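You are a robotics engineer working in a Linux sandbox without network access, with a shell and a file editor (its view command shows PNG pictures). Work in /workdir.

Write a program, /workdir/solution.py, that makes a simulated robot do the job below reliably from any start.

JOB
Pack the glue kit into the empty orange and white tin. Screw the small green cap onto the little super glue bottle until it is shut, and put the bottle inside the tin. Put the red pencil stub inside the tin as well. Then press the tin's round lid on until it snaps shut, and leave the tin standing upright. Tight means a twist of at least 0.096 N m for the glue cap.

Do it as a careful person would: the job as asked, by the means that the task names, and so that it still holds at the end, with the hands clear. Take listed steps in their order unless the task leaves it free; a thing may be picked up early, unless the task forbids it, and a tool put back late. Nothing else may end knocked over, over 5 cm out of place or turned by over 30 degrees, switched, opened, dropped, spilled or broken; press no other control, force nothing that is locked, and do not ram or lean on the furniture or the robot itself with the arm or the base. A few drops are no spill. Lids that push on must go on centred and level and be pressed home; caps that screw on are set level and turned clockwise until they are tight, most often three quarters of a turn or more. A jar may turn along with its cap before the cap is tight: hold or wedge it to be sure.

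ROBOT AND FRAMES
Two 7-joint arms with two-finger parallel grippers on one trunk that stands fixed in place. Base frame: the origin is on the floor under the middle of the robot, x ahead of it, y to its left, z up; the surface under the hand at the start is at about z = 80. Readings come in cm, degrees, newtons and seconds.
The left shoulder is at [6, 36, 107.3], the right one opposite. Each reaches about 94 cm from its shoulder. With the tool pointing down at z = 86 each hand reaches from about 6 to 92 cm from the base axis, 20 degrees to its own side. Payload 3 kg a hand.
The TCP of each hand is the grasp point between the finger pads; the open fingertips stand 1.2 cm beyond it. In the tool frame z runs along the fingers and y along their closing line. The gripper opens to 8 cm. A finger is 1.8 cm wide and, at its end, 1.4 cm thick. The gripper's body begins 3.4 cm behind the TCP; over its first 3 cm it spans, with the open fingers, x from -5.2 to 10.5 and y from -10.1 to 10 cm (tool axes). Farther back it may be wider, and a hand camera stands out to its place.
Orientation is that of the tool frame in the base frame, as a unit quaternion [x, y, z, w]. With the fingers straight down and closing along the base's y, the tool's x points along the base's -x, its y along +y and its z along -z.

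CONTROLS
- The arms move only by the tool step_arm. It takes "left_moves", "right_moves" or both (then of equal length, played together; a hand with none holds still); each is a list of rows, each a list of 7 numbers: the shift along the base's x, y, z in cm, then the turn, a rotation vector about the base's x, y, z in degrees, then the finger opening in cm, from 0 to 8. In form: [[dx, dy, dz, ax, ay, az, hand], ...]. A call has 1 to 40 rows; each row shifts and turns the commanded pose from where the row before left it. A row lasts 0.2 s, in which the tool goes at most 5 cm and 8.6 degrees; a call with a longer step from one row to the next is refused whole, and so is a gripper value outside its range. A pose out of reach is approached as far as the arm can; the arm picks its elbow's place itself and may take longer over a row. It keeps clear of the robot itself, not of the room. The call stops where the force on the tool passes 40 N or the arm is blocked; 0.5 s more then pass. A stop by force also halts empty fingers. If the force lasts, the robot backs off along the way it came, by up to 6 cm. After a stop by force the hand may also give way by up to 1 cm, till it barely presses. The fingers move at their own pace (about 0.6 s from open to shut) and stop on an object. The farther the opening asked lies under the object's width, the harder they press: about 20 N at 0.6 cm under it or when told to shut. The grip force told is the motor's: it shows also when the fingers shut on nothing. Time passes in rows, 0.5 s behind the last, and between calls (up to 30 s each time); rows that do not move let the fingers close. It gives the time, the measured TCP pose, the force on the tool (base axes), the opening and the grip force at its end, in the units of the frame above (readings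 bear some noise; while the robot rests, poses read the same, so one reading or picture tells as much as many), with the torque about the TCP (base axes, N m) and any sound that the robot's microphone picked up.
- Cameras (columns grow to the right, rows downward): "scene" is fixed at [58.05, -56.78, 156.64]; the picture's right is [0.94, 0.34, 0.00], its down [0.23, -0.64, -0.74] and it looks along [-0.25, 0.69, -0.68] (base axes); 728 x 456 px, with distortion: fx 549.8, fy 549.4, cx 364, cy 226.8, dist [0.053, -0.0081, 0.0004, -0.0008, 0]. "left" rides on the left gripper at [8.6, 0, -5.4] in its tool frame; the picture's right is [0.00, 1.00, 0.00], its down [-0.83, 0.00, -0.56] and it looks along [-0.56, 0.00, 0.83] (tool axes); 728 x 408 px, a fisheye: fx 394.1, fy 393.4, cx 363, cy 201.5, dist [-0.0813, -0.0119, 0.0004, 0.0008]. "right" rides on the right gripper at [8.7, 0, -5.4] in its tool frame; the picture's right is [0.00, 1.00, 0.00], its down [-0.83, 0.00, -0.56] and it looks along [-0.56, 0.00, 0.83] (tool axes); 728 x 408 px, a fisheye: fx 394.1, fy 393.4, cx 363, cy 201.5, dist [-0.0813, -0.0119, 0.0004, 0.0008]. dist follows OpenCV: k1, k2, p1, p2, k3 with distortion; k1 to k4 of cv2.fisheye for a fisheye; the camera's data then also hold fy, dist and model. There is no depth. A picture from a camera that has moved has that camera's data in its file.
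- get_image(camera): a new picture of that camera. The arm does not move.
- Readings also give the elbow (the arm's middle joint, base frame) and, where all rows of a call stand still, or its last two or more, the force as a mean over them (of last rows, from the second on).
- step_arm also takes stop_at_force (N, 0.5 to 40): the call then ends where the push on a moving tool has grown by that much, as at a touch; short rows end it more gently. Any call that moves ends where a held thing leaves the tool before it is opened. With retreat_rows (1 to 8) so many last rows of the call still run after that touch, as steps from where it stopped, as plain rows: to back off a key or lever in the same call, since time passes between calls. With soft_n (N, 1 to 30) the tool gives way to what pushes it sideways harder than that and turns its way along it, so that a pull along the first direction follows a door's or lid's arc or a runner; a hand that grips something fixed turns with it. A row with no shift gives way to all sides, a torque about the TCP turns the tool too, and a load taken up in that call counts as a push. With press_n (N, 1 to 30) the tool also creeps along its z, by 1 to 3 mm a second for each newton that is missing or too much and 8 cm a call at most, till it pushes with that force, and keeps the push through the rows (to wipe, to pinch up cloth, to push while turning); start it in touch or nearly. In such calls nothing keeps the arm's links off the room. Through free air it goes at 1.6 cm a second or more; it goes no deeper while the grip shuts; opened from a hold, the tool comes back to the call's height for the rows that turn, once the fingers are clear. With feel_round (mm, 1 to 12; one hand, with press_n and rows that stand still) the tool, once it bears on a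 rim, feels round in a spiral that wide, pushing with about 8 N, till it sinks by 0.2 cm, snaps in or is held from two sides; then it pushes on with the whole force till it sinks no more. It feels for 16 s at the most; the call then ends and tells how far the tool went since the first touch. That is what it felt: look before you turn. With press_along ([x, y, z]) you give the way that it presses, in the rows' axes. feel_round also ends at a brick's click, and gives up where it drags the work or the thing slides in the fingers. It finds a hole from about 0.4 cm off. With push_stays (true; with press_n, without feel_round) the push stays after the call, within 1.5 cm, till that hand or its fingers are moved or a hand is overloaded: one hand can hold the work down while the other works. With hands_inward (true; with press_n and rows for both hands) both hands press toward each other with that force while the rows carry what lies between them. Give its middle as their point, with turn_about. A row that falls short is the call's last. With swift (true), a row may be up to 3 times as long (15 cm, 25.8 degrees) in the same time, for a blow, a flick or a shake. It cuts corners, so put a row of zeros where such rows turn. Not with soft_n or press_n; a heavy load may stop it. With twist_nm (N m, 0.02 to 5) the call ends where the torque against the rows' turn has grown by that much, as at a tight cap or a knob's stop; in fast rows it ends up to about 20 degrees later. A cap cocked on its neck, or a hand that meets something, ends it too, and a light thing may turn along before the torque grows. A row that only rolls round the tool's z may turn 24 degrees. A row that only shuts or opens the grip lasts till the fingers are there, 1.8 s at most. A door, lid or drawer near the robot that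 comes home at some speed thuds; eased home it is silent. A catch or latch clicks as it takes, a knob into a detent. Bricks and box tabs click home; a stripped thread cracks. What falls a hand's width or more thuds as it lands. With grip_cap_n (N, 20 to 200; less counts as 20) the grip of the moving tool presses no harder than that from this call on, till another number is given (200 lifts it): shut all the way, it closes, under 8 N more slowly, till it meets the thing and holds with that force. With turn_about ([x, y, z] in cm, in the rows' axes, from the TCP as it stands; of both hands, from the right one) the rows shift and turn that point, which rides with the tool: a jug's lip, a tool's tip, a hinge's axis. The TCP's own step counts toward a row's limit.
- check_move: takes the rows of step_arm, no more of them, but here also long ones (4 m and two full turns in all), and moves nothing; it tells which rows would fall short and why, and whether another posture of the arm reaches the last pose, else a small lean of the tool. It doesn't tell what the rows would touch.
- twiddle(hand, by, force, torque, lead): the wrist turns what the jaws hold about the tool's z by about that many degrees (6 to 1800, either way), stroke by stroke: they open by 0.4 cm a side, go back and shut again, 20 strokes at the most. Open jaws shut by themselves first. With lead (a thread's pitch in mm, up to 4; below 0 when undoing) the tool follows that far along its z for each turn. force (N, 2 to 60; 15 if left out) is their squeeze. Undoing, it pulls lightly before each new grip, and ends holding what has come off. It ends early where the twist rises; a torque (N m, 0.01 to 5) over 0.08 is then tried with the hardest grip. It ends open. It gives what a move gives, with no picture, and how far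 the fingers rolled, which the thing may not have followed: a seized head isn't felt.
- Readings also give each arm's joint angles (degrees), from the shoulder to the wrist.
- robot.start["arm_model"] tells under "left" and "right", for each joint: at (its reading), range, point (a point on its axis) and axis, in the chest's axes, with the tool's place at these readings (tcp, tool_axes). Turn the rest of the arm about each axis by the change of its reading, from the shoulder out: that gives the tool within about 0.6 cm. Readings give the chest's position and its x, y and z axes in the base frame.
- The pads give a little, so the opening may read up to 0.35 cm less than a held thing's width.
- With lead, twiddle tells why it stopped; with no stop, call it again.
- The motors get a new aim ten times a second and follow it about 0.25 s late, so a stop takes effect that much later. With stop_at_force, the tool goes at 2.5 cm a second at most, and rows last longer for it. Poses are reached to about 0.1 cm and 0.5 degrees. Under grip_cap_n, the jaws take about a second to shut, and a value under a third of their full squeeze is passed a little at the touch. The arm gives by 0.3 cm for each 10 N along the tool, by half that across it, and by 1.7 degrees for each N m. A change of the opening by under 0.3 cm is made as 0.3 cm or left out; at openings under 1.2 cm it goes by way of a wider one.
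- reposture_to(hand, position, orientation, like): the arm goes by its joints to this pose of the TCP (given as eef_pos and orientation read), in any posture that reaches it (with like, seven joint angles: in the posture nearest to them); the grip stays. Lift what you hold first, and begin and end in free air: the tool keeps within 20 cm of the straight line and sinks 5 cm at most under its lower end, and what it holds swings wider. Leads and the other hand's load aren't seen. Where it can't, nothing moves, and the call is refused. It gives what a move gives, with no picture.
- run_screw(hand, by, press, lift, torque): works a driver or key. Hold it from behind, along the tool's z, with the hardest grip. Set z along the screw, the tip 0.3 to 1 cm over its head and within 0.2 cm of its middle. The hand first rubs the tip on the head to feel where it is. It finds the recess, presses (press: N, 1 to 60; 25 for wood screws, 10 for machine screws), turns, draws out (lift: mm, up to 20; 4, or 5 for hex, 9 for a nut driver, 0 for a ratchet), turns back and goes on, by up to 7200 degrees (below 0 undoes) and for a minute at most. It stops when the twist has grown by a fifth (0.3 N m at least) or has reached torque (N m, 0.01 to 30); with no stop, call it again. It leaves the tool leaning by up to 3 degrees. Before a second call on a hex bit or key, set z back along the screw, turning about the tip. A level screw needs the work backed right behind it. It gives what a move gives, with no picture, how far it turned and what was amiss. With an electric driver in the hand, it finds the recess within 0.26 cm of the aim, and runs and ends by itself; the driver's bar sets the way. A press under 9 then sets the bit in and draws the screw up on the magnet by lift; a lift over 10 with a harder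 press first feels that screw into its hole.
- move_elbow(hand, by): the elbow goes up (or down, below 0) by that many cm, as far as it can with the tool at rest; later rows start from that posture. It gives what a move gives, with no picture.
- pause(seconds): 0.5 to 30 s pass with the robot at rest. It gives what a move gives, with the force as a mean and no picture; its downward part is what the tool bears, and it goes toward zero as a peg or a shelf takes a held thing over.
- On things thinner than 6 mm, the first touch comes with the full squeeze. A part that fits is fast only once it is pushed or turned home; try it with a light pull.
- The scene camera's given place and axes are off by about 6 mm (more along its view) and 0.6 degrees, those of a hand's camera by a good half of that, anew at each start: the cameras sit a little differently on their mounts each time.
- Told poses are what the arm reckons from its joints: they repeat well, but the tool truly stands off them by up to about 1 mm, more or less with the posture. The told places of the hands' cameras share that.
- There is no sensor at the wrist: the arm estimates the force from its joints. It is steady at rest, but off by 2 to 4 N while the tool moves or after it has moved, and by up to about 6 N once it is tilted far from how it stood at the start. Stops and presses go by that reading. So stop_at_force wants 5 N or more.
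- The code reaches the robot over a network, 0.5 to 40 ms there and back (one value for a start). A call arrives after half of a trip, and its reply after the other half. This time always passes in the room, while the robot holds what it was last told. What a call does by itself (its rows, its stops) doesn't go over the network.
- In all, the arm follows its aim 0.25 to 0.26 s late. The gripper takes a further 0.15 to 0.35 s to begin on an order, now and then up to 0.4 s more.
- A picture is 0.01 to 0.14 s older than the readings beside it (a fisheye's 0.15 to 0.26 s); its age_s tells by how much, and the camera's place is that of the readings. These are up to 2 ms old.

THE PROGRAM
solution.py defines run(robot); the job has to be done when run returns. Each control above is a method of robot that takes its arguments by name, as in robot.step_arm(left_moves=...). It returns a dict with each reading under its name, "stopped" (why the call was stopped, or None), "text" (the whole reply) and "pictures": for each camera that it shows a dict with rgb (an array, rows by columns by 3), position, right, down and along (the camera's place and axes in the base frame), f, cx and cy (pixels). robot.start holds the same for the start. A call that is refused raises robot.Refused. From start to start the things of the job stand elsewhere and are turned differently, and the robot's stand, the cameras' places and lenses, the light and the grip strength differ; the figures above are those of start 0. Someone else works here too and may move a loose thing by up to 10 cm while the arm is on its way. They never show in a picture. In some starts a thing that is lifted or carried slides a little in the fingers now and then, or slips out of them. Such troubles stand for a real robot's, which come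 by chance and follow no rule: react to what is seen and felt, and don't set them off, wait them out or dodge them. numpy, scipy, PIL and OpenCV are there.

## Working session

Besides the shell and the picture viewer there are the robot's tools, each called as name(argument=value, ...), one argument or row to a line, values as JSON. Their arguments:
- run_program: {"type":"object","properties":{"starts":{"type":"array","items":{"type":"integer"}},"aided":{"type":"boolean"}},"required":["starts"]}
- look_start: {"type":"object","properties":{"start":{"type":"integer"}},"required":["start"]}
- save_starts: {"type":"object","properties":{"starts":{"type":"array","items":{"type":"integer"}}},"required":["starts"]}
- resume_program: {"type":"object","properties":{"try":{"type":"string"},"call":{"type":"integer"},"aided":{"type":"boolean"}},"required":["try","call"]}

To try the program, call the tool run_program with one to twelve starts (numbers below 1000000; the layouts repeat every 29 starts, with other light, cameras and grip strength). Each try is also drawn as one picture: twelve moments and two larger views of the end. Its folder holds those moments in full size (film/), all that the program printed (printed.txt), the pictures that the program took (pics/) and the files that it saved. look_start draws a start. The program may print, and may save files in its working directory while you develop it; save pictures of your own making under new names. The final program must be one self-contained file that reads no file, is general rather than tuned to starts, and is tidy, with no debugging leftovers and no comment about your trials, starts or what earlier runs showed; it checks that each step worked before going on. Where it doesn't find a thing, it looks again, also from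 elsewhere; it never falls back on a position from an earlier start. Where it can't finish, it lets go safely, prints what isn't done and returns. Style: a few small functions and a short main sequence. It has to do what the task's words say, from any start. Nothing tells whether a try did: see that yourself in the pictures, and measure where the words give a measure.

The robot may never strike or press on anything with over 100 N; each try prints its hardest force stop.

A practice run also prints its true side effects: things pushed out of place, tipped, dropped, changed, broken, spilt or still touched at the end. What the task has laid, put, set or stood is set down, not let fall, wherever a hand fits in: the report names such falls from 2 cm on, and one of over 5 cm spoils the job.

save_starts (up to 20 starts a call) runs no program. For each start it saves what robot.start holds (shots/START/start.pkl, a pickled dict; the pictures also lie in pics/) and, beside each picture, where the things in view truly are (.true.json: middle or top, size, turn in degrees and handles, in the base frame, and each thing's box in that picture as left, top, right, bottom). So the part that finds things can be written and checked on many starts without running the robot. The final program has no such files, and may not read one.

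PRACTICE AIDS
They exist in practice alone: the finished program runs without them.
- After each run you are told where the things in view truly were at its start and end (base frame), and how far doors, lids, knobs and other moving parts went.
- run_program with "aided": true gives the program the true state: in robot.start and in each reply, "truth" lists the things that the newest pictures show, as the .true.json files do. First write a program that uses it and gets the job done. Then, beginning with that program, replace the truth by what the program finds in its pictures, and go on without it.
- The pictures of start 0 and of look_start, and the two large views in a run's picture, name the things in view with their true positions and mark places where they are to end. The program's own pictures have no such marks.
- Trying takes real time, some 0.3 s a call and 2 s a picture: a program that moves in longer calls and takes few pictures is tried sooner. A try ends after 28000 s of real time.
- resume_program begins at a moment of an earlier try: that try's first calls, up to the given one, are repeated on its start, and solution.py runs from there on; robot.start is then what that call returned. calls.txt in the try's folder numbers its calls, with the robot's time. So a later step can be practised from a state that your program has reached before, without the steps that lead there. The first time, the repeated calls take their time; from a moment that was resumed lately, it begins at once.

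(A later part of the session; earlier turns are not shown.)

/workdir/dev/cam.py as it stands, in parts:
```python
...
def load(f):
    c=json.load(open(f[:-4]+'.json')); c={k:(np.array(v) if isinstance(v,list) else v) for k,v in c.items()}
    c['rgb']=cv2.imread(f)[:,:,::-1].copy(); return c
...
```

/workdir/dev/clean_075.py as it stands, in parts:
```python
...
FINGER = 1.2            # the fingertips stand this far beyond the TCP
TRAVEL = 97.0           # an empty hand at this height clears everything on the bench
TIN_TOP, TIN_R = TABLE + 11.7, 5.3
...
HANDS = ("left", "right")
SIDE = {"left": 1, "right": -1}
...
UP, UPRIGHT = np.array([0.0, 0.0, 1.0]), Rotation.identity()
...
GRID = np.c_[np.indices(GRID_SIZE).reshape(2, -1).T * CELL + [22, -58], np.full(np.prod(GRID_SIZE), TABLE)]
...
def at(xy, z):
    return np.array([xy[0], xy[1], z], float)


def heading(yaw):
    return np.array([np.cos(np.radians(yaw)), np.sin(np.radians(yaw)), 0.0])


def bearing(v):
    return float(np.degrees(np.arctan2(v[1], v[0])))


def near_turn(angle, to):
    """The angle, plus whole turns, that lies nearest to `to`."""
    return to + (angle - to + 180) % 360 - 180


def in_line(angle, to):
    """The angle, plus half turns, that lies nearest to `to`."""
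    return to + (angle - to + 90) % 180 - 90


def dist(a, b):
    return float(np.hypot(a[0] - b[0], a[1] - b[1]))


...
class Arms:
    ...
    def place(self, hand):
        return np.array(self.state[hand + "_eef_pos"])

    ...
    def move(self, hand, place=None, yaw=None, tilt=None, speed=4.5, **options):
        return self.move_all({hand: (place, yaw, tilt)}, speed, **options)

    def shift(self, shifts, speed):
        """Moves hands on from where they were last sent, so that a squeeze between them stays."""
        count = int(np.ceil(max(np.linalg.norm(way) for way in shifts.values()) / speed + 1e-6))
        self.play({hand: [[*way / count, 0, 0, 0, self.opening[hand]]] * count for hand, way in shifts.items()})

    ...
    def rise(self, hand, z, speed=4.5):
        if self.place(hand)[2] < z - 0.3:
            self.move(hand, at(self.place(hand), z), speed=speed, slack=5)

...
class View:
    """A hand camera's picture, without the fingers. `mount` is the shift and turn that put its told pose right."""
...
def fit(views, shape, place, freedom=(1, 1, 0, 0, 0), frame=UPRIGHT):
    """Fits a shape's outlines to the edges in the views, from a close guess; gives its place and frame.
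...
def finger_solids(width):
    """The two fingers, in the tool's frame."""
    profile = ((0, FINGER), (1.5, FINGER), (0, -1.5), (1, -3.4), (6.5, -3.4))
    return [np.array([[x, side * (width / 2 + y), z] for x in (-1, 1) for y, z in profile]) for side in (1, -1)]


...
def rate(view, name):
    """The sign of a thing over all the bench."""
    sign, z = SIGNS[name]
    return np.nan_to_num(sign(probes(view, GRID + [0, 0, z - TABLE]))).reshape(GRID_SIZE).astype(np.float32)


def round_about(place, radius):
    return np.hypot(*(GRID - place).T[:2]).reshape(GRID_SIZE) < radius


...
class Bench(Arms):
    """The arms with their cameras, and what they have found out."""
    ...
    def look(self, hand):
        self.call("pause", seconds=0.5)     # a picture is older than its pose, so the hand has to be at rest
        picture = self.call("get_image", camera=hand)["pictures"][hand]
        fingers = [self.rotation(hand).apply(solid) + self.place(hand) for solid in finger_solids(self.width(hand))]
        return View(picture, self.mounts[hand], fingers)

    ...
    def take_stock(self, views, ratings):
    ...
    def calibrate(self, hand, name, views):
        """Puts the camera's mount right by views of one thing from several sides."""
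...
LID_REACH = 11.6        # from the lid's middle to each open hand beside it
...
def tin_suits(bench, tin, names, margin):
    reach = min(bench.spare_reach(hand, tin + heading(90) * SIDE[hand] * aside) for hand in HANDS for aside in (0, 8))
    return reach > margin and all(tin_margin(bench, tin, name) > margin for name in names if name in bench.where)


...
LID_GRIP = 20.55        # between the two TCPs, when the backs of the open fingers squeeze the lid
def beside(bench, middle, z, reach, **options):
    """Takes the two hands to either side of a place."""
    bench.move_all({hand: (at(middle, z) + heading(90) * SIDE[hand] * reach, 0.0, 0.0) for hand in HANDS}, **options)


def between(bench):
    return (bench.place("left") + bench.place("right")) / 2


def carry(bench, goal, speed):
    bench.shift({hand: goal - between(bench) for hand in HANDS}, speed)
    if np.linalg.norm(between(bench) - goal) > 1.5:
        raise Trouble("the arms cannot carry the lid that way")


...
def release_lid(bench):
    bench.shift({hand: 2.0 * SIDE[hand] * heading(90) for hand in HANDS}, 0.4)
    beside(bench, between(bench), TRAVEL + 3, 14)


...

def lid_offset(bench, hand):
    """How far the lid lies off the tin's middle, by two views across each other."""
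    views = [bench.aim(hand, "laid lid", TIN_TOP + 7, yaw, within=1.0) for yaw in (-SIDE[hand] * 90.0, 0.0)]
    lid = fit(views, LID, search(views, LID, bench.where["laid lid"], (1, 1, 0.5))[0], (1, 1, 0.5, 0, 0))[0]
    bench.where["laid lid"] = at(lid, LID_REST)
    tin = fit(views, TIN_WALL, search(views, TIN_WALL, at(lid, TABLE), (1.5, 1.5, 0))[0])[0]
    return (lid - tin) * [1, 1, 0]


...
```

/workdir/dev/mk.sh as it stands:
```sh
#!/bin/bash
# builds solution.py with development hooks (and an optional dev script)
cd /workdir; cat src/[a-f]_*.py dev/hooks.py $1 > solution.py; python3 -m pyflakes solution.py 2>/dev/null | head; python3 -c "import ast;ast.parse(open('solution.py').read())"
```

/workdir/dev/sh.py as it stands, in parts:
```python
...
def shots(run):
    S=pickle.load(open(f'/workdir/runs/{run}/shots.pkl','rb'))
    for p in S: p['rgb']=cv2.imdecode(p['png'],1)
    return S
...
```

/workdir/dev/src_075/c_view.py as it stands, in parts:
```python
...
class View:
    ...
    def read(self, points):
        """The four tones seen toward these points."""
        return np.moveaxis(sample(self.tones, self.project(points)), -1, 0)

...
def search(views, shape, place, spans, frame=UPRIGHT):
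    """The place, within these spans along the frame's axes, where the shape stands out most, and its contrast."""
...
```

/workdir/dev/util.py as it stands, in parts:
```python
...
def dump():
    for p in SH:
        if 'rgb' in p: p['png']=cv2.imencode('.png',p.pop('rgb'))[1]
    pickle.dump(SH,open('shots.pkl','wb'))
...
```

```bash
cd /workdir && cat > dev/t218.py <<'E'
def show(b,tag):
    l,t=TR.get('lid'),TR.get('wood varnish tin')
    print(tag,'lid',l['centre'],l['foot_top_z'],l['tilt'],'tin',t['centre'],t['foot_top_z'],b.sounds)
def dev_run(robot):
    b=Bench(robot); lid=np.array([41.5,19.1,0])
    b.opening={h:8.0 for h in HANDS}
    b.move('right',at(lid,100)-14*heading(90),0.0)
    beside(b,lid,100,14)
    beside(b,lid,TIN_TOP+FINGER+0.05,LID_REACH,speed=1)
    b.look('right'); show(b,'before')
    inward=(dist(b.place('left'),b.place('right'))-LID_GRIP)/2
    b.shift({h:-SIDE[h]*inward*heading(90) for h in HANDS},0.17)
    b.look('right'); show(b,'squeezed')
    carry(b,between(b)+1.5*UP,0.3)
    b.look('right'); show(b,'lifted')
    carry(b,between(b)-1.45*UP,0.3)
    release_lid(b)
    b.look('right'); show(b,'after')
E
dev/mk.sh dev/t218.py
cat > dev/room229.py <<'E'
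import glob, json, sys, importlib.util
import numpy as np, cv2
from PIL import Image
spec=importlib.util.spec_from_file_location('S',sys.argv[2] if len(sys.argv)>2 else '/workdir/dev/clean_075.py'); S=importlib.util.module_from_spec(spec); spec.loader.exec_module(S)
class R: start={'arm_model':{h:{'point':[[6,36*S.SIDE[h],0]]} for h in S.HANDS}}
d=sys.argv[1]
st=[]
for j in sorted(glob.glob(d+'/pics/*.json')):
    m=json.load(open(j))
    if isinstance(m,dict) and m.get('model')=='fisheye' and not j.split('/')[-1].startswith('000'):
        st.append((j,m))
for j,m in st[:70]: print(j.split('/')[-1][:-5],np.round(m['position']).astype(int).tolist(),end='; ')
E
python3 dev/room229.py runs/075_start229
```

```text
003_left [47, 19, 129]; 005_right [47, -19, 129]; 009_left [38, 33, 127]; 011_right [38, -33, 127]; 015_left [34, 15, 121]; 017_right [34, -15, 121]; 022_right [44, -19, 100]; 026_right [47, -38, 100]; 030_right [55, -33, 100]; 035_left [47, 19, 129]; 037_right [47, -19, 129]; 041_left [38, 33, 127]; 043_right [38, -33, 127]; 047_left [34, 15, 121]; 049_right [34, -15, 121]; 056_left [47, 19, 129]; 058_right [47, -19, 129]; 062_left [38, 33, 127]; 064_right [38, -33, 127]; 068_left [34, 15, 121]; 070_right [34, -15, 121]; 074_left [59, 16, 124]; 076_right [59, -16, 124]; 083_left [47, 19, 129]; 085_right [47, -19, 129]; 089_left [38, 33, 127]; 091_right [38, -33, 127]; 095_left [34, 15, 121]; 097_right [34, -15, 121]; 101_left [59, 16, 124]; 103_right [59, -16, 124]; 107_left [52, 40, 122]; 109_right [52, -40, 122]; 116_left [47, 19, 129]; 119_right [47, -19, 129]; 122_left [38, 33, 127]; 125_right [38, -33, 127]; 128_left [34, 15, 121]; 130_right [34, -15, 121]; 134_left [59, 16, 124]; 136_right [59, -16, 124]; 140_left [52, 40, 122]; 142_right [52, -40, 122];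 148_left [47, 19, 129]; 150_right [47, -19, 129]; 153_left [38, 33, 127]; 155_right [38, -33, 127]; 159_left [34, 15, 121]; 161_right [34, -15, 121]; 164_left [59, 16, 124]; 166_right [59, -16, 124]; 170_left [52, 40, 122]; 172_right [52, -40, 122]; 178_left [42, -2, 103]; 183_left [42, -2, 99]; 193_left [44, -11, 103]; 196_left [42, 20, 100]; 200_left [44, 25, 100]; 203_left [60, 23, 100]; 212_left [48, 27, 91]; 217_left [48, 28, 88]; 232_left [48, 27, 88]; 240_left [40, -9, 97]; 254_left [40, -9, 96]; 267_left [40, -9, 94]; 277_left [40, -9, 94]; 283_left [47, 6, 100]; 289_left [47, 6, 100]; 292_left [38, 1, 105]; 318_left [33, -14, 108]; 
```

resume_program(
  try="075_start218",
  call=322,
  aided=true,
)

```text
start 218: the program ran to its end; ended at 510 s after 16 calls; force stops 0; side effects: none; picture: runs/077_start218/film.png
truly, at the start (base frame, cm): super glue bottle middle [56.4, 7.7, 83.9], turned -33.0 degrees; wood varnish tin middle [48.3, 18.0, 85.8], turned 76.0 degrees; pencil stub middle [48.5, -26.4, 80.4], turned 18.0 degrees; sanding block middle [62.5, -7.0, 81.5], turned -82.0 degrees; glue cap middle [52.0, 30.0, 81.4], turned -90.0 degrees; torn glue card middle [65.6, -24.7, 80.0], turned -15.0 degrees; bar clamp pad middle [80.6, -8.6, 81.3], slid to 0.0 (shut -0.3, open 2.8); card shim middle [78.5, -22.5, 80.0], turned -78.0 degrees; bar clamp screw handle middle [76.4, 2.1, 81.3], turned to 0.0 degrees (shut -432.0, open 4032.0); lid middle [48.0, -18.0, 80.2], turned -90.0 degrees; bar clamp clutch lever middle [83.1, -2.9, 81.3], turned to -0.0 degrees (shut 0.0, open 14.0); bar clamp jaw middle [84.6, -4.1, 81.3], slid to 12.25 (shut 3.0, open 32.5); bar clamp middle [81.9, -0.8, 81.3], turned -69.0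 degrees; card shim middle [81.0, -28.5, 80.0], turned -110.0 degrees
truly, at the end (base frame, cm): wood varnish tin middle [41.2, 18.9, 85.8], turned 75.0 degrees; lid middle [41.5, 19.2, 91.9], turned -89.0 degrees; glue cap middle [41.9, 18.3, 87.1], turned 138.0 degrees; sanding block middle [62.5, -7.0, 81.5], turned -82.0 degrees; bar clamp screw handle middle [76.4, 2.1, 81.3], turned to 0.0 degrees (shut -432.0, open 4032.0); pine spacer block middle [76.5, 45.0, 80.9], turned -10.0 degrees; torn glue card middle [65.6, -24.7, 80.0], turned -15.0 degrees
truly, parts that move: bar clamp pad slides from -3 (shut) to 28 (open) mm: 0 at the start, 0 to 0 on the way, 0 at the end; bar clamp screw handle turns from -432 (shut) to 4032 (open) degrees: 0 at the start, 0 to 0 on the way, 0 at the end; bar clamp clutch lever turns from 0 (shut) to 14 (open) degrees: -0 at the start, -0 to -0 on the way, -0 at the end; bar clamp jaw slides from 30 (shut) to 325 (open) mm: 122.5 at the start, 122.5 to 122.5 on the way, 122.5 at the end
before lid [41.5, 19.1, 91.9] [91.7, 92.0] 0 tin [41.3, 18.9, 85.8] [80.0, 91.7] 
squeezed lid [41.5, 19.1, 91.9] [91.7, 92.1] 0 tin [41.3, 18.9, 85.8] [80.0, 91.7] 
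lifted lid [41.5, 19.1, 93.2] [93.0, 93.4] 0 tin [41.2, 19.0, 87.2] [81.3, 93.1] 
after lid [41.5, 19.2, 91.9] [91.7, 92.0] 0 tin [41.2, 18.9, 85.8] [80.0, 91.7]
```

```bash
cd /workdir && cat > dev/t218.py <<'E'
def show(b,tag):
    l,t=TR.get('lid'),TR.get('wood varnish tin')
    print(tag,'lid',l['centre'],l['foot_top_z'],l['tilt'],'tin',t['centre'],'tcp',b.place('right'),b.state['right_force'],b.sounds)
def dev_run(robot):
    b=Bench(robot); b.opening['right']=0.0
    b.look('right'); show(b,'before')
    p=np.array([41.33,18.91,0])
    b.move('right',at(p,TIN_TOP+FINGER+0.9),speed=2)
    b.look('right'); show(b,'over')
    for f in (5,6,6,6,6,6):
        b.move('right',at(p,TIN_TOP+FINGER-1.5),speed=0.03,slack=5,stop_at_force=f)
        b.look('right'); show(b,f)
    b.rise('right',TRAVEL)
    b.look('right'); show(b,'after')
E
dev/mk.sh dev/t218.py
cat > dev/room229.py <<'E'
import glob, json, sys, importlib.util
import numpy as np, cv2
from PIL import Image
spec=importlib.util.spec_from_file_location('S',sys.argv[2] if len(sys.argv)>2 else '/workdir/dev/clean_075.py'); S=importlib.util.module_from_spec(spec); spec.loader.exec_module(S)
class R: start={'arm_model':{h:{'point':[[6,36*S.SIDE[h],0]]} for h in S.HANDS}}
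d=sys.argv[1]
def view(n):
    j=glob.glob(f'{d}/pics/{n:03d}_*.json')[0]; m=json.load(open(j))
    pic={**m,'rgb':np.array(Image.open(j[:-5]+'.png').convert('RGB'))}
    for k in ('position','right','down','along'): pic[k]=np.array(pic[k])
    ax=np.array([pic['right'],pic['down'],pic['along']])
    tool=np.array([[0,1,0],[-0.83,0,-0.56],[-0.56,0,0.83]])
    Rm=S.Rotation.from_matrix(ax.T@tool); tcp=pic['position']-Rm.apply([8.6,0,-5.4])
    return S.View(pic,np.zeros(6),[Rm.apply(s)+tcp for s in S.finger_solids(8.0)])
ims=[]
for ns in ([35,37,41,43,47,49],[83,85,89,91,95,97,101,103,107,109],[148,150,153,155,159,161,164,166,170,172]):
    b=S.Bench(R); vs=[view(n) for n in ns]
    names=("tin", "cap", "fitted cap", "bottle", "pencil", "lid")
    b.take_stock(vs,{n:[S.rate(v,n) for v in vs] for n in names})
    print({k:v[:2].round(1).tolist() for k,v in b.where.items()})
    room=b.room(but='tin'); start=b.where['tin']; print('room at start',room(start[None]))
    r=room(S.GRID).reshape(S.GRID_SIZE)
    spots=S.GRID; ways=start+np.linspace(0,1,40)[:,None,None]*(spots-start)
    ok=((room(spots)>7)&(room(ways).min(0)>min(6.3,room(start[None])[0]-0.3))).reshape(S.GRID_SIZE)
    su=np.zeros(S.GRID_SIZE,bool)
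    for i in range(0,170,3):
        for j in range(0,290,3):
            if r[i,j]>5: su[i:i+3,j:j+3]=S.tin_suits(b,S.GRID.reshape(*S.GRID_SIZE,3)[i,j],("cap","fitted cap","bottle"),0.6)
    im=np.dstack([(r>0)*90+(r>6.3)*60,(r>0)*90+ok*130,(r>0)*90+su*160]).astype(np.uint8)
    im[S.round_about(start,1)]=255
    ims.append(cv2.resize(im[::-1,::-1],None,fx=2,fy=2,interpolation=0))
Image.fromarray(np.hstack(ims)).save('/tmp/m.png')
E
python3 dev/room229.py runs/075_start229
```

```text
{'tin': [37.2, -10.8], 'cap': [52.0, 19.6], 'bottle': [46.8, -4.0], 'pencil': [55.7, -34.5], 'lid': [48.0, -28.4]}
room at start [5.2000003]
{'tin': [37.2, -10.8], 'cap': [52.0, 19.6], 'bottle': [47.2, -4.0], 'pencil': [55.8, -34.5], 'lid': [48.4, -28.4]}
room at start [5.2000003]
{'tin': [37.2, -10.8], 'cap': [52.0, 19.6], 'bottle': [47.2, -4.0], 'pencil': [55.8, -34.5], 'lid': [48.4, -28.4]}
room at start [5.2000003]
```

View /tmp/m.png

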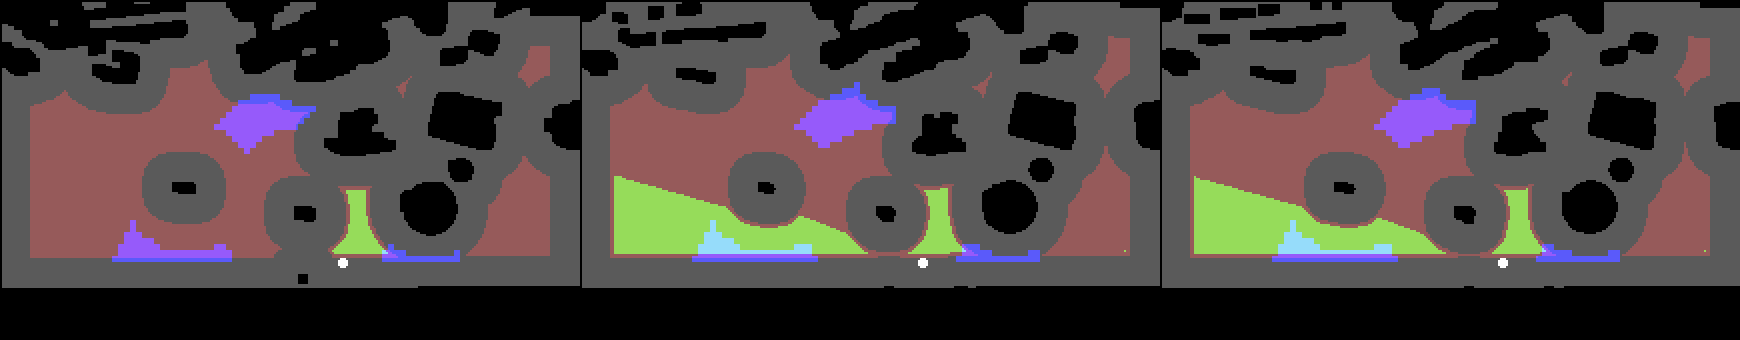

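resume_program(
  try="075_start218",
  call=319,
  aided=true,
)

```text
start 218: the program ran to its end; ended at 511 s after 26 calls; force stops 0; side effects: none; picture: runs/078_start218/film.png
truly, at the start (base frame, cm): super glue bottle middle [56.4, 7.7, 83.9], turned -33.0 degrees; wood varnish tin middle [48.3, 18.0, 85.8], turned 76.0 degrees; pencil stub middle [48.5, -26.4, 80.4], turned 18.0 degrees; sanding block middle [62.5, -7.0, 81.5], turned -82.0 degrees; glue cap middle [52.0, 30.0, 81.4], turned -90.0 degrees; torn glue card middle [65.6, -24.7, 80.0], turned -15.0 degrees; bar clamp pad middle [80.6, -8.6, 81.3], slid to 0.0 (shut -0.3, open 2.8); card shim middle [78.5, -22.5, 80.0], turned -78.0 degrees; bar clamp screw handle middle [76.4, 2.1, 81.3], turned to 0.0 degrees (shut -432.0, open 4032.0); lid middle [48.0, -18.0, 80.2], turned -90.0 degrees; bar clamp clutch lever middle [83.1, -2.9, 81.3], turned to -0.0 degrees (shut 0.0, open 14.0); bar clamp jaw middle [84.6, -4.1, 81.3], slid to 12.25 (shut 3.0, open 32.5); bar clamp middle [81.9, -0.8, 81.3], turned -69.0 degrees; card shim middle [81.0, -28.5, 80.0], turned -110.0 degrees
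truly, at the end (base frame, cm): super glue bottle middle [41.8, 18.2, 84.3], turned 39.0 degrees; wood varnish tin middle [41.2, 18.8, 85.8], turned 75.0 degrees; pencil stub middle [39.8, 18.9, 80.8], turned -135.0 degrees; lid middle [41.4, 19.0, 92.1], turned -90.0 degrees; glue cap middle [41.8, 18.2, 87.1], turned 137.0 degrees; sanding block middle [62.5, -7.0, 81.5], turned -82.0 degrees; bar clamp screw handle middle [76.4, 2.1, 81.3], turned to 0.0 degrees (shut -432.0, open 4032.0)
truly, parts that move: bar clamp pad slides from -3 (shut) to 28 (open) mm: 0 at the start, 0 to 0 on the way, 0 at the end; bar clamp screw handle turns from -432 (shut) to 4032 (open) degrees: 0 at the start, 0 to 0 on the way, 0 at the end; bar clamp clutch lever turns from 0 (shut) to 14 (open) degrees: -0 at the start, -0 to -0 on the way, -0 at the end; bar clamp jaw slides from 30 (shut) to 325 (open) mm: 122.5 at the start, 122.5 to 122.5 on the way, 122.5 at the end; caliper slider slides from 0 (shut) to 150 (open) mm: 0 at the start, 0 to 0 on the way, 0 at the end
before lid [41.4, 18.9, 92.1] [91.9, 92.2] 0 tin [41.2, 18.8, 85.8] tcp [41.18 19.   98.65] [-1.0, -3.7, 3.4] 
over lid [41.4, 18.9, 92.1] [91.9, 92.2] 0 tin [41.2, 18.8, 85.8] tcp [41.35 18.88 93.78] [-0.1, -3.3, 3.4] 
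5 lid [41.4, 18.9, 92.1] [91.9, 92.2] 0 tin [41.2, 18.8, 85.8] tcp [41.42 18.85 93.41] [0.1, -2.7, 4.1] 
6 lid [41.4, 19.0, 92.1] [91.9, 92.2] 0 tin [41.2, 18.8, 85.8] tcp [41.43 18.88 93.41] [0.1, -2.9, 3.8] 
6 lid [41.4, 19.0, 92.1] [91.9, 92.2] 0 tin [41.2, 18.8, 85.8] tcp [41.47 18.9  93.41] [-0.2, -2.9, 3.9] 
6 lid [41.4, 19.0, 92.1] [91.9, 92.2] 0 tin [41.2, 18.8, 85.8] tcp [41.47 18.92 93.41] [-0.5, -2.6, 3.5] 
6 lid [41.4, 19.0, 92.1] [91.9, 92.2] 0 tin [41.2, 18.8, 85.8] tcp [41.45 18.91 93.41] [-0.6, -2.1, 2.6] 
6 lid [41.4, 19.0, 92.1] [91.9, 92.2] 0 tin [41.2, 18.8, 85.8] tcp [41.43 18.92 93.41] [-0.5, -1.9, 2.3] 
after lid [41.4, 19.0, 92.1] [91.9, 92.2] 0 tin [41.2, 18.8, 85.8] tcp [41.41 18.88 97.  ] [-2.2, -0.7, 0.1] heard: snap
```

```bash
cd /workdir && cat > /tmp/off.py <<'E'
import glob,re,ast,numpy as np
rows=[]
for f in sorted(glob.glob('runs/0[4-7]*_start*/log.txt')):
    L=open(f).read().splitlines(); true=None
    for i,l in enumerate(L):
        m=re.search(r'   true (\[.*?\]) ([\d.]+)',l)
        if m: true=ast.literal_eval(m[1]); z=float(m[2])
        m=re.search(r'lid offset (\[.*?\])',l)
        if m and true is not None:
            rows.append((f.split('/')[1],ast.literal_eval(m[1])[:2],true,z)); true=None
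E_=np.array([r[1] for r in rows]); T=np.array([r[2] for r in rows])
print(len(rows),'est mean',E_.mean(0).round(3),'true mean',T.mean(0).round(3),'err mean',(E_-T).mean(0).round(3),'sd',(E_-T).std(0).round(3))
print('true sd',T.std(0).round(3))
for r in rows:
    if np.hypot(*r[2])>0.14 or np.hypot(*r[1])>0.16: print(r)
E
python3 /tmp/off.py
cat > dev/offl.py <<'E'
import glob, json, sys, importlib.util
import numpy as np, cv2
from PIL import Image
def load(path):
    spec=importlib.util.spec_from_file_location('S',path); S=importlib.util.module_from_spec(spec); spec.loader.exec_module(S); return S
class R: start={'arm_model':{h:{'point':[[6,36*s,0]]} for h,s in (('left',1),('right',-1))}}
def view(S,b,d,n,width=8.0):
    j=glob.glob(f'{d}/pics/{n:03d}_*.json')[0]; m=json.load(open(j))
    pic={**m,'rgb':np.array(Image.open(j[:-5]+'.png').convert('RGB'))}
    for k in ('position','right','down','along'): pic[k]=np.array(pic[k])
    ax=np.array([pic['right'],pic['down'],pic['along']])
    tool=np.array([[0,1,0],[-0.83,0,-0.56],[-0.56,0,0.83]])
    Rm=S.Rotation.from_matrix(ax.T@tool); tcp=pic['position']-Rm.apply([8.6,0,-5.4])
    return S.View(pic,b.mounts['left' if 'left' in j.split('/')[-1] else 'right'],[Rm.apply(s)+tcp for s in S.finger_solids(width)])
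def listing(d,a=0,z=999):
    for j in sorted(glob.glob(d+'/pics/*.json')):
        n=int(j.split('/')[-1][:3]); m=json.load(open(j))
        if a<=n<=z: print(j.split('/')[-1][:-5],np.round(m['position']).astype(int).tolist(),end='; ')
    print()
E
python3 -c "
import sys; sys.path.insert(0,'dev'); from offl import *
listing('runs/075_start218',295); listing('runs/075_start218',18,32)"
```

```text
49 est mean [-0.102  0.007] true mean [-0.014 -0.041] err mean [-0.088  0.048] sd [0.158 0.182]
true sd [0.173 0.159]
('040_start68', [-0.16, 0.04], [0.0, 0.0], 91.9)
('040_start72', [-0.37, 0.08], [-0.4, 0.0], 91.7)
('040_start72', [-0.11, -0.06], [0.0, -0.2], 91.7)
('042_start116', [-0.49, 0.03], [0.0, 0.0], 91.9)
('042_start116', [-0.49, 0.06], [0.0, 0.0], 91.9)
('042_start116', [-0.5, 0.04], [0.0, 0.0], 91.9)
('042_start41', [0.38, 0.06], [0.3, -0.1], 91.9)
('042_start41', [-0.02, 0.25], [0.0, 0.0], 91.9)
('042_start41', [-0.06, 0.22], [0.0, 0.0], 91.9)
('042_start65', [0.04, -0.18], [0.2, -0.2], 91.9)
('042_start71', [0.06, 0.64], [-0.6, -0.4], 91.7)
('042_start71', [-0.97, -1.18], [-0.8, -1.0], 91.7)
('042_start71', [0.11, 0.47], [0.3, 0.1], 91.7)
('048_start26', [-0.09, -0.14], [0.0, 0.0], 91.9)
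('048_start52', [-0.07, -0.17], [0.0, 0.0], 91.9)
('072_start75', [-0.11, 0.16], [0.0, 0.0], 91.9)
('072_start81', [0.23, 0.07], [0.2, 0.1], 91.9)
296_left [38, 33, 127]; 298_right [38, -33, 127]; 301_left [34, 15, 121]; 303_right [34, -15, 121]; 308_right [41, -10, 100]; 311_right [49, -28, 100]; 314_right [56, -21, 100]; 319_right [32, 19, 104]; 327_right [39, -18, 99]; 333_right [39, -30, 88]; 343_left [32, 29, 101]; 345_right [32, 8, 101]; 356_right [41, 10, 104]; 360_right [32, 19, 104]; 
022_right [41, -10, 100]; 026_right [49, -28, 100]; 030_right [55, -22, 100]; 
```

```bash
cd /workdir && cat > dev/lidoff.py <<'E'
import glob,pickle,sys,numpy as np,cv2
sys.path.insert(0,'dev'); from offl import *
S=load('dev/clean_075.py')
def mk(p):
    pic={**p,'rgb':cv2.imdecode(p['png'],1)}
    Rm=S.Rotation.from_quat(p['quat'])
    return S.View(pic,p['mount'],[Rm.apply(s)+p['tcp'] for s in S.finger_solids(p['width'])])
def both(views,guess):
    lid=S.fit(views,S.LID,S.search(views,S.LID,guess,(1,1,0.5))[0],(1,1,0.5,0,0))[0]
    tin=S.fit(views,S.TIN_WALL,S.search(views,S.TIN_WALL,S.at(lid,80),(1.5,1.5,0))[0])[0]
    new=np.zeros(3)
    for v in views:
        side=v.axes[0]*[1,1,0]
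        new+=side*((S.fit([v],S.LID,lid)[0]-S.fit([v],S.TIN_WALL,tin)[0])@side)
    return (lid-tin)[:2],new[:2],lid[2]
rows=[]
for f in sorted(glob.glob('runs/0[4-7]*_start*/shots.pkl')):
    SH=pickle.load(open(f,'rb'))
    L=[p for p in SH if 'lid_offset' in p['tag']]
    for a,b in zip(L,L[1:]):
        ya=S.bearing(a['right']); yb=S.bearing(b['right'])
        if abs(S.near_turn(yb,-90)+90)>10 or abs(S.in_line(ya,0))>10 or b['call']-a['call']>8: continue
        tl,tt=b['truth']['lid'],b['truth']['tin']
        if not tl or not tt or 'lid' not in b['seen']+a['seen']: continue
        old,new,z=both([mk(a),mk(b)],S.at(b['tcp'],S.LID_REST))
        true=np.subtract(tl['centre'],tt['centre'])[:2]
        rows.append((f.split('/')[1],a['cam'],true,old,new,z,tl['foot_top_z'][0],tl['tilt']))
pickle.dump(rows,open('/tmp/lidoff.pkl','wb'))
for cam in ('left','right'):
    Rr=[r for r in rows if r[1]==cam and r[6]>91.85]
    for k,n in ((3,'old'),(4,'new')):
        e=np.array([r[k]-r[2] for r in Rr]); print(cam,len(Rr),n,'median',np.median(e,0).round(3),'sd',e.std(0).round(3),'max',np.hypot(*e.T).max().round(2))
for r in rows:
    if np.hypot(*r[2])>0.05 or np.hypot(*r[4])>0.1: print(r[0],r[1],*[np.round(x,2).tolist() for x in r[2:]])
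b=S.Bench(R); d='runs/075_start218'; b.where['lid']=np.array([48,-18,80.])
b.calibrate('right','lid',[view(S,b,d,n) for n in (22,26,30)]); b.calibrate('right','lid',[view(S,b,d,n) for n in (308,311,314)])
print('218',both([view(S,b,d,n,0.0) for n in (356,360)],S.at([41.3,18.9],S.LID_REST)))
E
python3 dev/lidoff.py
```

```text
numpy/_core/fromnumeric.py:3860: RuntimeWarning: Mean of empty slice.
  return _methods._mean(a, axis=axis, dtype=dtype,
numpy/_core/_methods.py:144: RuntimeWarning: invalid value encountered in scalar divide
  ret = ret.dtype.type(ret / rcount)
numpy/_core/_methods.py:222: RuntimeWarning: Degrees of freedom <= 0 for slice
  ret = _var(a, axis=axis, dtype=dtype, out=out, ddof=ddof,
numpy/_core/_methods.py:180: RuntimeWarning: invalid value encountered in divide
  arrmean = um.true_divide(arrmean, div, out=arrmean,
numpy/_core/_methods.py:214: RuntimeWarning: invalid value encountered in scalar divide
  ret = ret.dtype.type(ret / rcount)
Traceback (most recent call last):
  File "/workdir/dev/lidoff.py", line 32, in <module>
    e=np.array([r[k]-r[2] for r in Rr]); print(cam,len(Rr),n,'median',np.median(e,0).round(3),'sd',e.std(0).round(3),'max',np.hypot(*e.T).max().round(2))
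                                                                                                                           ~~~~~~~~^^^^^^
TypeError: hypot() takes from 2 to 3 positional arguments but 0 were given
```

```bash
cd /workdir && python3 - <<'E'
import pickle,numpy as np
SH=pickle.load(open('runs/072_start75/shots.pkl','rb'))
for p in SH[-7:]: print(p['tag'],p['cam'],p['call'],np.round(p['right'],2),p['seen'],p['truth']['lid'] and p['truth']['lid']['centre'])
E
```

```text
shut_tin/lay_lid left 259 [0.01 1.   0.  ] ['cap', 'bottle', 'tin', 'lid', 'pencil'] [45.3, 12.0, 94.6]
shut_tin/lay_lid right 261 [ 0.01  1.   -0.01] ['cap', 'bottle', 'tin', 'lid', 'pencil'] [45.3, 12.0, 94.6]
lid_offset/aim left 271 [ 1.   -0.01  0.  ] ['cap', 'bottle', 'tin', 'lid', 'pencil'] [45.6, 12.0, 92.1]
lid_offset/aim left 275 [0. 1. 0.] ['cap', 'bottle', 'tin', 'lid', 'pencil'] [45.6, 12.0, 92.1]
lid_offset/aim left 285 [1.   0.01 0.  ] ['cap', 'bottle', 'tin', 'lid', 'pencil'] [45.7, 11.7, 92.1]
lid_offset/aim left 289 [ 0.  1. -0.] ['cap', 'bottle', 'tin', 'lid', 'pencil'] [45.7, 11.7, 92.1]
attempt/shut_tin left 294 [ 0.  1. -0.] ['cap', 'bottle', 'tin', 'lid', 'pencil'] [45.8, 11.7, 91.9]
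```

```bash
cd /workdir && sed -i 's/abs(S.near_turn(yb,-90)+90)>10/abs(S.in_line(yb,90)-90)>10/' dev/lidoff.py && python3 dev/lidoff.py
```

```text
left 21 old median [-0.087  0.068] sd [0.152 0.09 ] max 0.5
left 21 new median [-0.095  0.022] sd [0.178 0.069] max 0.56
right 23 old median [-0.065 -0.047] sd [0.051 0.064] max 0.18
right 23 new median [-0.066 -0.024] sd [0.056 0.057] max 0.16
040_start116 left [0.0, 0.0] [-0.08, 0.03] [-0.1, -0.1] 92.01 91.9 0
040_start117 left [0.0, -0.1] [-0.06, 0.06] [-0.02, -0.0] 91.99 91.9 0
040_start35 right [0.0, -0.1] [-0.11, -0.1] [-0.08, -0.03] 91.89 91.9 0
040_start68 left [0.0, 0.0] [-0.16, 0.04] [-0.14, -0.02] 91.99 91.9 0
040_start69 left [-0.1, 0.0] [-0.14, 0.06] [-0.03, 0.07] 92.01 91.9 0
040_start72 left [-0.4, 0.0] [-0.37, 0.08] [-0.37, 0.08] 91.85 91.7 0
040_start72 left [0.0, -0.2] [-0.11, -0.06] [-0.01, -0.03] 91.84 91.7 0
042_start116 left [0.0, 0.0] [-0.49, 0.03] [-0.55, 0.02] 92.17 91.9 0
042_start116 left [0.0, 0.0] [-0.49, 0.05] [-0.46, 0.04] 92.17 91.9 0
042_start116 left [0.0, 0.0] [-0.49, 0.04] [-0.56, 0.02] 92.18 91.9 0
042_start35 left [0.0, 0.0] [-0.05, -0.07] [0.06, -0.11] 91.54 91.9 0
042_start41 left [0.3, -0.1] [0.38, 0.06] [0.12, -0.06] 91.87 91.9 0
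042_start65 right [0.2, -0.2] [0.03, -0.22] [0.05, -0.22] 91.94 91.9 0
042_start71 left [-0.6, -0.4] [0.06, 0.64] [0.06, 0.5] 92.28 91.7 0
042_start71 left [-0.8, -1.0] [-0.96, -1.18] [-0.92, -1.21] 92.15 91.7 0
042_start71 left [0.3, 0.1] [0.11, 0.47] [0.07, 0.34] 92.21 91.7 0
048_start116 right [0.0, 0.0] [-0.09, -0.07] [-0.07, -0.14] 91.95 91.9 0
048_start16 right [0.0, 0.0] [-0.04, -0.13] [0.01, -0.13] 91.96 91.9 0
048_start26 left [0.0, 0.0] [-0.09, -0.14] [-0.11, -0.15] 92.01 91.9 0
048_start45 right [0.0, 0.0] [-0.06, -0.07] [-0.08, -0.07] 91.92 91.9 0
048_start51 left [0.0, 0.0] [-0.12, 0.01] [-0.13, 0.01] 92.01 91.9 0
048_start52 right [0.0, 0.0] [-0.06, -0.17] [0.02, -0.16] 91.92 91.9 0
048_start52 right [0.0, 0.0] [-0.05, -0.11] [-0.01, -0.11] 91.9 91.9 0
048_start84 right [0.0, 0.0] [-0.1, -0.04] [-0.1, -0.01] 91.9 91.9 0
072_start56 left [0.1, 0.0] [-0.07, 0.1] [-0.04, 0.01] 92.0 91.9 0
072_start74 right [0.0, 0.0] [-0.09, 0.07] [-0.11, 0.03] 91.89 91.9 0
072_start75 left [0.0, -0.1] [-0.07, 0.08] [0.0, 0.05] 92.0 91.9 0
072_start77 right [0.0, 0.1] [-0.12, 0.05] [-0.08, 0.03] 91.9 91.9 0
072_start78 right [0.1, 0.0] [0.04, -0.09] [0.01, -0.06] 91.88 91.9 0
072_start79 left [0.0, -0.1] [-0.12, 0.05] [-0.09, -0.01] 92.01 91.9 0
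072_start80 left [0.1, 0.0] [-0.07, 0.08] [-0.04, 0.01] 92.0 91.9 0
072_start81 right [0.2, 0.1] [0.23, 0.07] [0.15, 0.08] 91.89 91.9 0
072_start81 right [0.0, 0.0] [-0.14, -0.01] [-0.14, -0.09] 91.91 91.9 0
072_start83 right [-0.1, 0.0] [-0.06, -0.05] [-0.01, -0.04] 91.9 91.9 0
218 (array([0.1469059 , 0.08124344]), array([0.11037247, 0.08090966]), np.float64(91.88514964039273))
```

```bash
cd /workdir && python3 - <<'E'
import glob,re,collections
C=collections.Counter()
for f in sorted(glob.glob('runs/0[3-7]*_start*/log.txt')):
    L=open(f).read().splitlines(); true=None
    for l in L:
        m=re.search(r'   true (\[.*?\]) ([\d.]+)',l)
        if m: true=(m[1],m[2])
        m=re.match(r'\d+ shut (\[.*?\]) ([\d.]+)',l)
        if m:
            C[(true,(m[1],m[2]))]+=1
            if true and re.search('0\.[2-9]',true[0]) or m[2]!='91.80': print(f,true,m[1],m[2])
for k,v in C.most_common(): print(v,k)
E
for r in 05 06 07; do for d in runs/${r}*_start*; do [ -s $d/printed.txt ] && case $d in *072*|*073*|*074*|*075*|*076*|*077*|*078*) ;; *) echo "== $d"; head -c 700 $d/printed.txt | cut -c1-170 | head -6;; esac; done; done 2>/dev/null | head -130
```

```text
runs/039_start94/log.txt ('[0.0, 0.0]', '91.90') [0.1, 0.0] 91.90
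runs/039_start96/log.txt ('[0.0, 0.0]', '91.90') [0.0, -0.1] 91.90
runs/040_start72/log.txt ('[0.0, -0.2]', '91.70') [0.0, 0.0] 91.80
30 (('[0.0, 0.0]', '91.90'), ('[0.0, 0.0]', '91.80'))
6 (('[0.0, -0.1]', '91.90'), ('[0.0, 0.0]', '91.80'))
3 (('[-0.1, 0.0]', '91.90'), ('[0.0, 0.0]', '91.80'))
3 (('[0.1, 0.0]', '91.90'), ('[0.0, 0.0]', '91.80'))
2 (('[0.0, 0.1]', '91.90'), ('[0.0, 0.0]', '91.80'))
1 (('[0.1, 0.1]', '91.70'), ('[0.0, 0.0]', '91.80'))
1 (('[-0.1, -0.1]', '91.90'), ('[0.0, 0.0]', '91.80'))
1 (('[0.0, 0.0]', '91.90'), ('[0.1, 0.0]', '91.90'))
1 (('[0.0, 0.0]', '91.90'), ('[0.0, -0.1]', '91.90'))
1 (('[0.0, -0.2]', '91.70'), ('[0.0, 0.0]', '91.80'))
== runs/050_start56
t: 519.5
left_eef_pos: [55.79, 21.16, 93.46]
left_orientation: [0.001, 1.0, 0.001, 0.0]
left_force: [-1.0, 0.4, 5.8]
left_ft_torque: [-0.13, -0.24, -0.03]
left_grip_width: 0.0
== runs/051_start56
[55.68, 21.21, 93.83] [-1.6, 1.9, 2.9] []
before {'name': 'super glue bottle', 'centre': [56.4, 20.7, 84.3], 'tilt': 0, 'foot_top_z': [80.4, 88.2]}
before {'name': 'wood varnish tin', 'centre': [55.7, 21.3, 85.8], 'tilt': 0, 'foot_top_z': [80.0, 91.7]}
before {'name': 'pencil stub', 'centre': [55.5, 22.5, 80.8], 'tilt': 0, 'foot_top_z': [80.4, 81.2]}
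before {'name': 'lid', 'centre': [55.7, 21.3, 92.1], 'tilt': 0, 'foot_top_z': [91.9, 92.2]}
before {'name': 'glue cap', 'centre': [56.4, 20.7, 87.1], 'tilt': 0, 'foot_top_z': [85.7, 88.5]}
== runs/052_start56
512.1 [55.68, 21.21, 93.83] [-1.6, 1.9, 2.9] [] None
41 [np.float64(0.0), np.float64(0.0), np.float64(-0.059268292682926646), np.float64(0.00559261961323314), np.float64(-0.002789311325793773), np.float64(1.3649799731097232
519.5 [55.82, 21.14, 93.46] [-1.0, 0.4, 5.8] ['heard: snap'] stopped in row 35 (left hand): the force
pressed {'name': 'lid', 'centre': [55.7, 21.3, 92.1], 'tilt': 0, 'foot_top_z': [91.9, 92.2]}
520.7 [55.62, 21.24, 99.34] [-0.1, 1.6, 0.1] [] None
after {'name': 'lid', 'centre': [55.7, 21.3, 92.1], 'tilt': 0, 'foot_top_z': [91.9, 92.2]}
== runs/053_start56
512.1 [55.68, 21.21, 93.83] [-1.6, 1.9, 2.9] [] None
41 [np.float64(0.0), np.float64(0.0), np.float64(-0.059268292682926646), np.float64(0.00559261961323314), np.float64(-0.002789311325793773), np.float64(1.3649799731097232
518.8 [55.82, 21.16, 93.42] [-7.3, 4.9, 32.1] ['heard: snap'] None
pressed {'name': 'lid', 'centre': [55.8, 21.2, 92.0], 'tilt': 0, 'foot_top_z': [91.8, 92.2]}
520.0 [55.62, 21.22, 97.97] [-0.4, -0.2, 0.3] [] None
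after {'name': 'lid', 'centre': [55.7, 21.3, 92.1], 'tilt': 0, 'foot_top_z': [91.9, 92.2]}
== runs/054_start56
512.1 [55.68, 21.21, 93.83] [-1.6, 1.9, 2.9] [] None
41 [np.float64(0.0), np.float64(0.0), np.float64(-0.059268292682926646), np.float64(0.00559261961323314), np.float64(-0.002789311325793773), np.float64(1.3649799731097232
519.5 [55.82, 21.14, 93.46] [-1.0, 0.4, 5.8] ['heard: snap'] stopped in row 35 (left hand): the force
pressed {'name': 'lid', 'centre': [55.7, 21.3, 92.1], 'tilt': 0, 'foot_top_z': [91.9, 92.2]}
520.7 [55.63, 21.23, 99.32] [-0.1, 1.5, 0.2] [] None
after {'name': 'lid', 'centre': [55.7, 21.3, 92.1], 'tilt': 0, 'foot_top_z': [91.9, 92.2]}
== runs/055_start56
before {'name': 'wood varnish tin', 'centre': [55.7, 21.3, 85.8], 'yaw': -94.0, 'tilt': 0, 'foot_top_z': [80.0, 91.7]}
before {'name': 'lid', 'centre': [55.7, 21.3, 92.1], 'yaw': -90.0, 'tilt': 0, 'foot_top_z': [91.9, 92.2]}
525.3 [50.0, 21.3, 93.03] [-1.6, 1.8, 2.0] [] None
push 0.3 {'name': 'wood varnish tin', 'centre': [56.2, 21.3, 85.8], 'yaw': -94.0, 'tilt': 0, 'foot_top_z': [80.0, 91.7]}
push 0.3 {'name': 'lid', 'centre': [56.1, 21.3, 92.1], 'yaw': -90.0, 'tilt': 0, 'foot_top_z': [91.9, 92.2]}
526.3 [50.4, 21.27, 93.06] [-1.8, 1.0, 2.0] [] None
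== runs/056_start56
530.0 [59.31, 21.25, 93.47] [0.5, 0.1, 5.5] [] stopped in row 34 (left hand): the force
side 0 {'name': 'wood varnish tin', 'centre': [55.8, 21.3, 85.8], 'yaw': -94.0, 'tilt': 0, 'foot_top_z': [80.0, 91.7]}
side 0 {'name': 'lid', 'centre': [55.7, 21.2, 92.1], 'yaw': -90.0, 'tilt': 0, 'foot_top_z': [91.9, 92.2]}
539.9 [52.22, 21.26, 93.46] [-0.9, -0.3, 8.1] [] stopped in row 33 (left hand): the force
side 180 {'name': 'wood varnish tin', 'centre': [55.8, 21.2, 85.8], 'yaw': -94.0, 'tilt': 0, 'foot_top_z': [80.0, 91.7]}
side 180 {'name': 'lid', 'centre': [55.8, 21.2, 92.1], 'yaw': -90.0, 'tilt': 0, 'foot_top_z': [91.9, 92.2]}
== runs/057_start56
    530.0 [55.91, 21.21, 93.44] [-1.4, -0.3, 27.1] [] None
circle 0.2 [55.8, 21.2, 92.1] [91.9, 92.2] -90.0 tin [55.8, 21.2, 85.8] -94.0
    539.9 [56.18, 20.95, 93.44] [3.4, -3.6, 26.0] [] None
circle 0.5 [55.9, 21.0, 92.1] [91.9, 92.2] -90.0 tin [55.9, 21.0, 85.9] -94.0
    551.0 [56.03, 21.19, 93.42] [-0.1, 0.1, 25.5] [] None
twist [55.8, 21.1, 92.1] [91.9, 92.2] -90.0 tin [55.9, 21.1, 85.8] -93.0
== runs/058_start56
before {'name': 'wood varnish tin', 'centre': [55.7, 21.3, 85.8], 'yaw': -94.0, 'tilt': 0, 'foot_top_z': [80.0, 91.7]}
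before {'name': 'lid', 'centre': [55.7, 21.3, 92.1], 'yaw': -90.0, 'tilt': 0, 'foot_top_z': [91.9, 92.2]}
517.9 [50.06, 21.24, 92.98] [-2.1, 0.3, 2.1] [] None
push 0.3 {'name': 'wood varnish tin', 'centre': [56.2, 21.3, 85.9], 'yaw': -95.0, 'tilt': 0, 'foot_top_z': [80.0, 91.7]}
push 0.3 {'name': 'lid', 'centre': [56.2, 21.3, 92.1], 'yaw': -90.0, 'tilt': 0, 'foot_top_z': [91.9, 92.2]}
518.9 [50.37, 21.3, 93.02] [-2.2, 2.3, 1.7] [] None
== runs/059_start56
[55.7  32.89 93.02] [55.78  9.64 93.18]
before [55.7, 21.3, 92.1] [91.9, 92.2] -90.0 tin [55.7, 21.3, 85.8] [80.0, 91.7] -94.0
[55.68 31.8  93.04] [55.83 10.72 93.27] [0.4, 8.6, 2.6] [1.5, -6.4, 1.3]
squeezed [55.7, 21.3, 92.1] [91.9, 92.2] -89.0 tin [55.8, 21.3, 85.8] [80.0, 91.7] -94.0
[55.72 31.8  94.5 ] [55.85 10.73 94.58] [-1.7, 10.0, -0.4] [2.7, -6.5, -0.1] 
lifted [55.8, 21.3, 93.4] [93.1, 93.7] -89.0 tin [55.8, 21.4, 87.2] [81.3, 93.2] -94.0
== runs/060_start56
[55.67 32.86 93.02] [55.78  9.62 93.09]
before [55.7, 21.3, 92.1] [91.9, 92.2] -90.0 tin [55.7, 21.3, 85.8] [80.0, 91.7] -94.0
[55.75 31.78 93.05] [55.82 10.7  93.13] [-1.1, 9.4, 2.1] [1.0, -8.2, 3.6]
squeezed [55.7, 21.3, 92.1] [91.9, 92.2] -90.0 tin [55.7, 21.3, 85.8] [80.0, 91.7] -94.0
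[55.69 31.79 94.53] [55.82 10.73 94.49] [-1.4, 7.3, 1.5] [1.2, -9.2, -0.1] 
lifted [55.7, 21.3, 93.4] [93.2, 93.7] -90.0 tin [55.7, 21.3, 85.8] [80.0, 91.7] -94.0
== runs/061_start94
    423.9 [38.74  0.85 93.85] [-0.8, 0.7, -0.1] 
    435.9 [38.75  0.87 93.3 ] [-3.8, 0.9, 11.4] heard: snap
after [38.8, 0.7, 91.9] [91.8, 92.1] tin [38.8, 0.7, 85.8]
== runs/062_start96
    418.4 [47.36  8.14 93.77] [0.0, 0.1, 0.6] 
    430.8 [47.4   8.12 93.33] [-1.1, 2.2, 15.0] heard: snap
after [47.3, 8.2, 91.9] [91.8, 92.1] tin [47.3, 8.2, 85.8]
== runs/063_start56
    512.1 [55.68 21.21 93.83] [-1.6, 1.9, 2.9] 
    519.0 [55.8  21.14 93.34] [-0.5, 2.5, 6.5] heard: snap
after [55.7, 21.3, 91.9] [91.8, 92.1] tin [55.7, 21.3, 85.8]
== runs/064_start94
    423.9 [38.74  0.85 93.85] [-0.8, 0.7, -0.1] 
    429.8 [38.84  0.9  93.29] [-1.0, -0.4, 3.4] heard: snap
after [38.8, 0.7, 91.9] [91.8, 92.1] tin [38.8, 0.7, 85.8]
== runs/065_start96
    418.4 [47.36  8.14 93.77] [0.0, 0.1, 0.6] 
    424.8 [47.43  8.09 93.35] [0.0, 0.6, 3.6] heard: snap
after [47.4, 8.2, 91.9] [91.8, 92.1] tin [47.4, 8.2, 85.8]
== runs/066_start56
512.1 [55.68, 21.21, 93.83] [-1.6, 1.9, 2.9] [] None
41 [np.float64(0.0), np.float64(0.0), np.float64(-0.059268292682926646), np.float64(0.00559261961323314), np.float64(-0.002789311325793773), np.float64(1.3649799731097232
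517.0 [55.79, 21.18, 93.32] [-3.8, 4.2, 19.7] ['heard: snap'] None
pressed {'name': 'lid', 'centre': [55.7, 21.3, 91.9], 'tilt': 0, 'foot_top_z': [91.7, 92.1]}
518.2 [55.63, 21.21, 98.52] [-0.1, 1.5, 1.4] [] None
after {'name': 'lid', 'centre': [55.7, 21.3, 91.9], 'tilt': 0, 'foot_top_z': [91.8, 92.1]}
== runs/067_start56
512.1 [55.68, 21.21, 93.83] [-1.6, 1.9, 2.9] [] None
41 [np.float64(0.0), np.float64(0.0), np.float64(-0.059268292682926646), np.float64(0.00559261961323314), np.float64(-0.002789311325793773), np.float64(1.3649799731097232
517.8 [55.78, 21.18, 93.43] [-5.3, 4.1, 25.6] ['heard: snap'] None
pressed {'name': 'lid', 'centre': [55.8, 21.3, 92.0], 'tilt': 0, 'foot_top_z': [91.9, 92.2]}
519.0 [55.61, 21.21, 98.23] [-0.1, 1.3, -0.3] [] None
after {'name': 'lid', 'centre': [55.7, 21.3, 92.1], 'tilt': 0, 'foot_top_z': [91.9, 92.2]}
== runs/068_start52
[53.06, -12.33, 82.08] [53.01, -33.41, 82.76] [2.1, 5.5, 0.0] [1.7, -7.4, 0.7] stopped: None
3.8]
left_elbow: [20.6, 12.89, 125.1]
left hand out of reach, approached as far as the arm can: row 1 (row 1: the arm would meet the other arm; short by 0.5 cm and 0.0 degrees)
right_eef_pos: [53.01, -33.41, 82.76]
right_orientation: [0.004, 1.0, 0.0, 0.0]
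== runs/069_start52
start
    459.8
    ([53.0, -11.4, 94.0], [15.4, 13.69, 129.2], [-99.7, -36.1, 138.4, 97.2, 27.6, 57.5, 28.9])
    ([53.1, -34.6, 94.0], [13.2, -26.0, 137.52], [-84.0, -17.8, 86.7, 140.8, 26.2, 43.4, -17.1])
CHECK {'stopped': None, 'text': 'left hand would fall short: row 2 (row 2: the arm would meet the other arm; short by 12.6 cm and 0.0 degrees; another posture of the arm 
elbow left
== runs/070_start52
parked
    466.8
    ([40.0, 48.0, 114.0], [-6.2, 58.41, 127.69], [-132.3, 60.6, 132.8, 139.1, -39.5, 91.1, 18.8])
    ([40.0, -48.0, 114.0], [1.89, -18.69, 134.71], [-62.0, -44.3, 33.3, 141.3, 23.3, 79.1, -41.8])<stdin>:11: SyntaxWarning: invalid escape sequence '\.'
```

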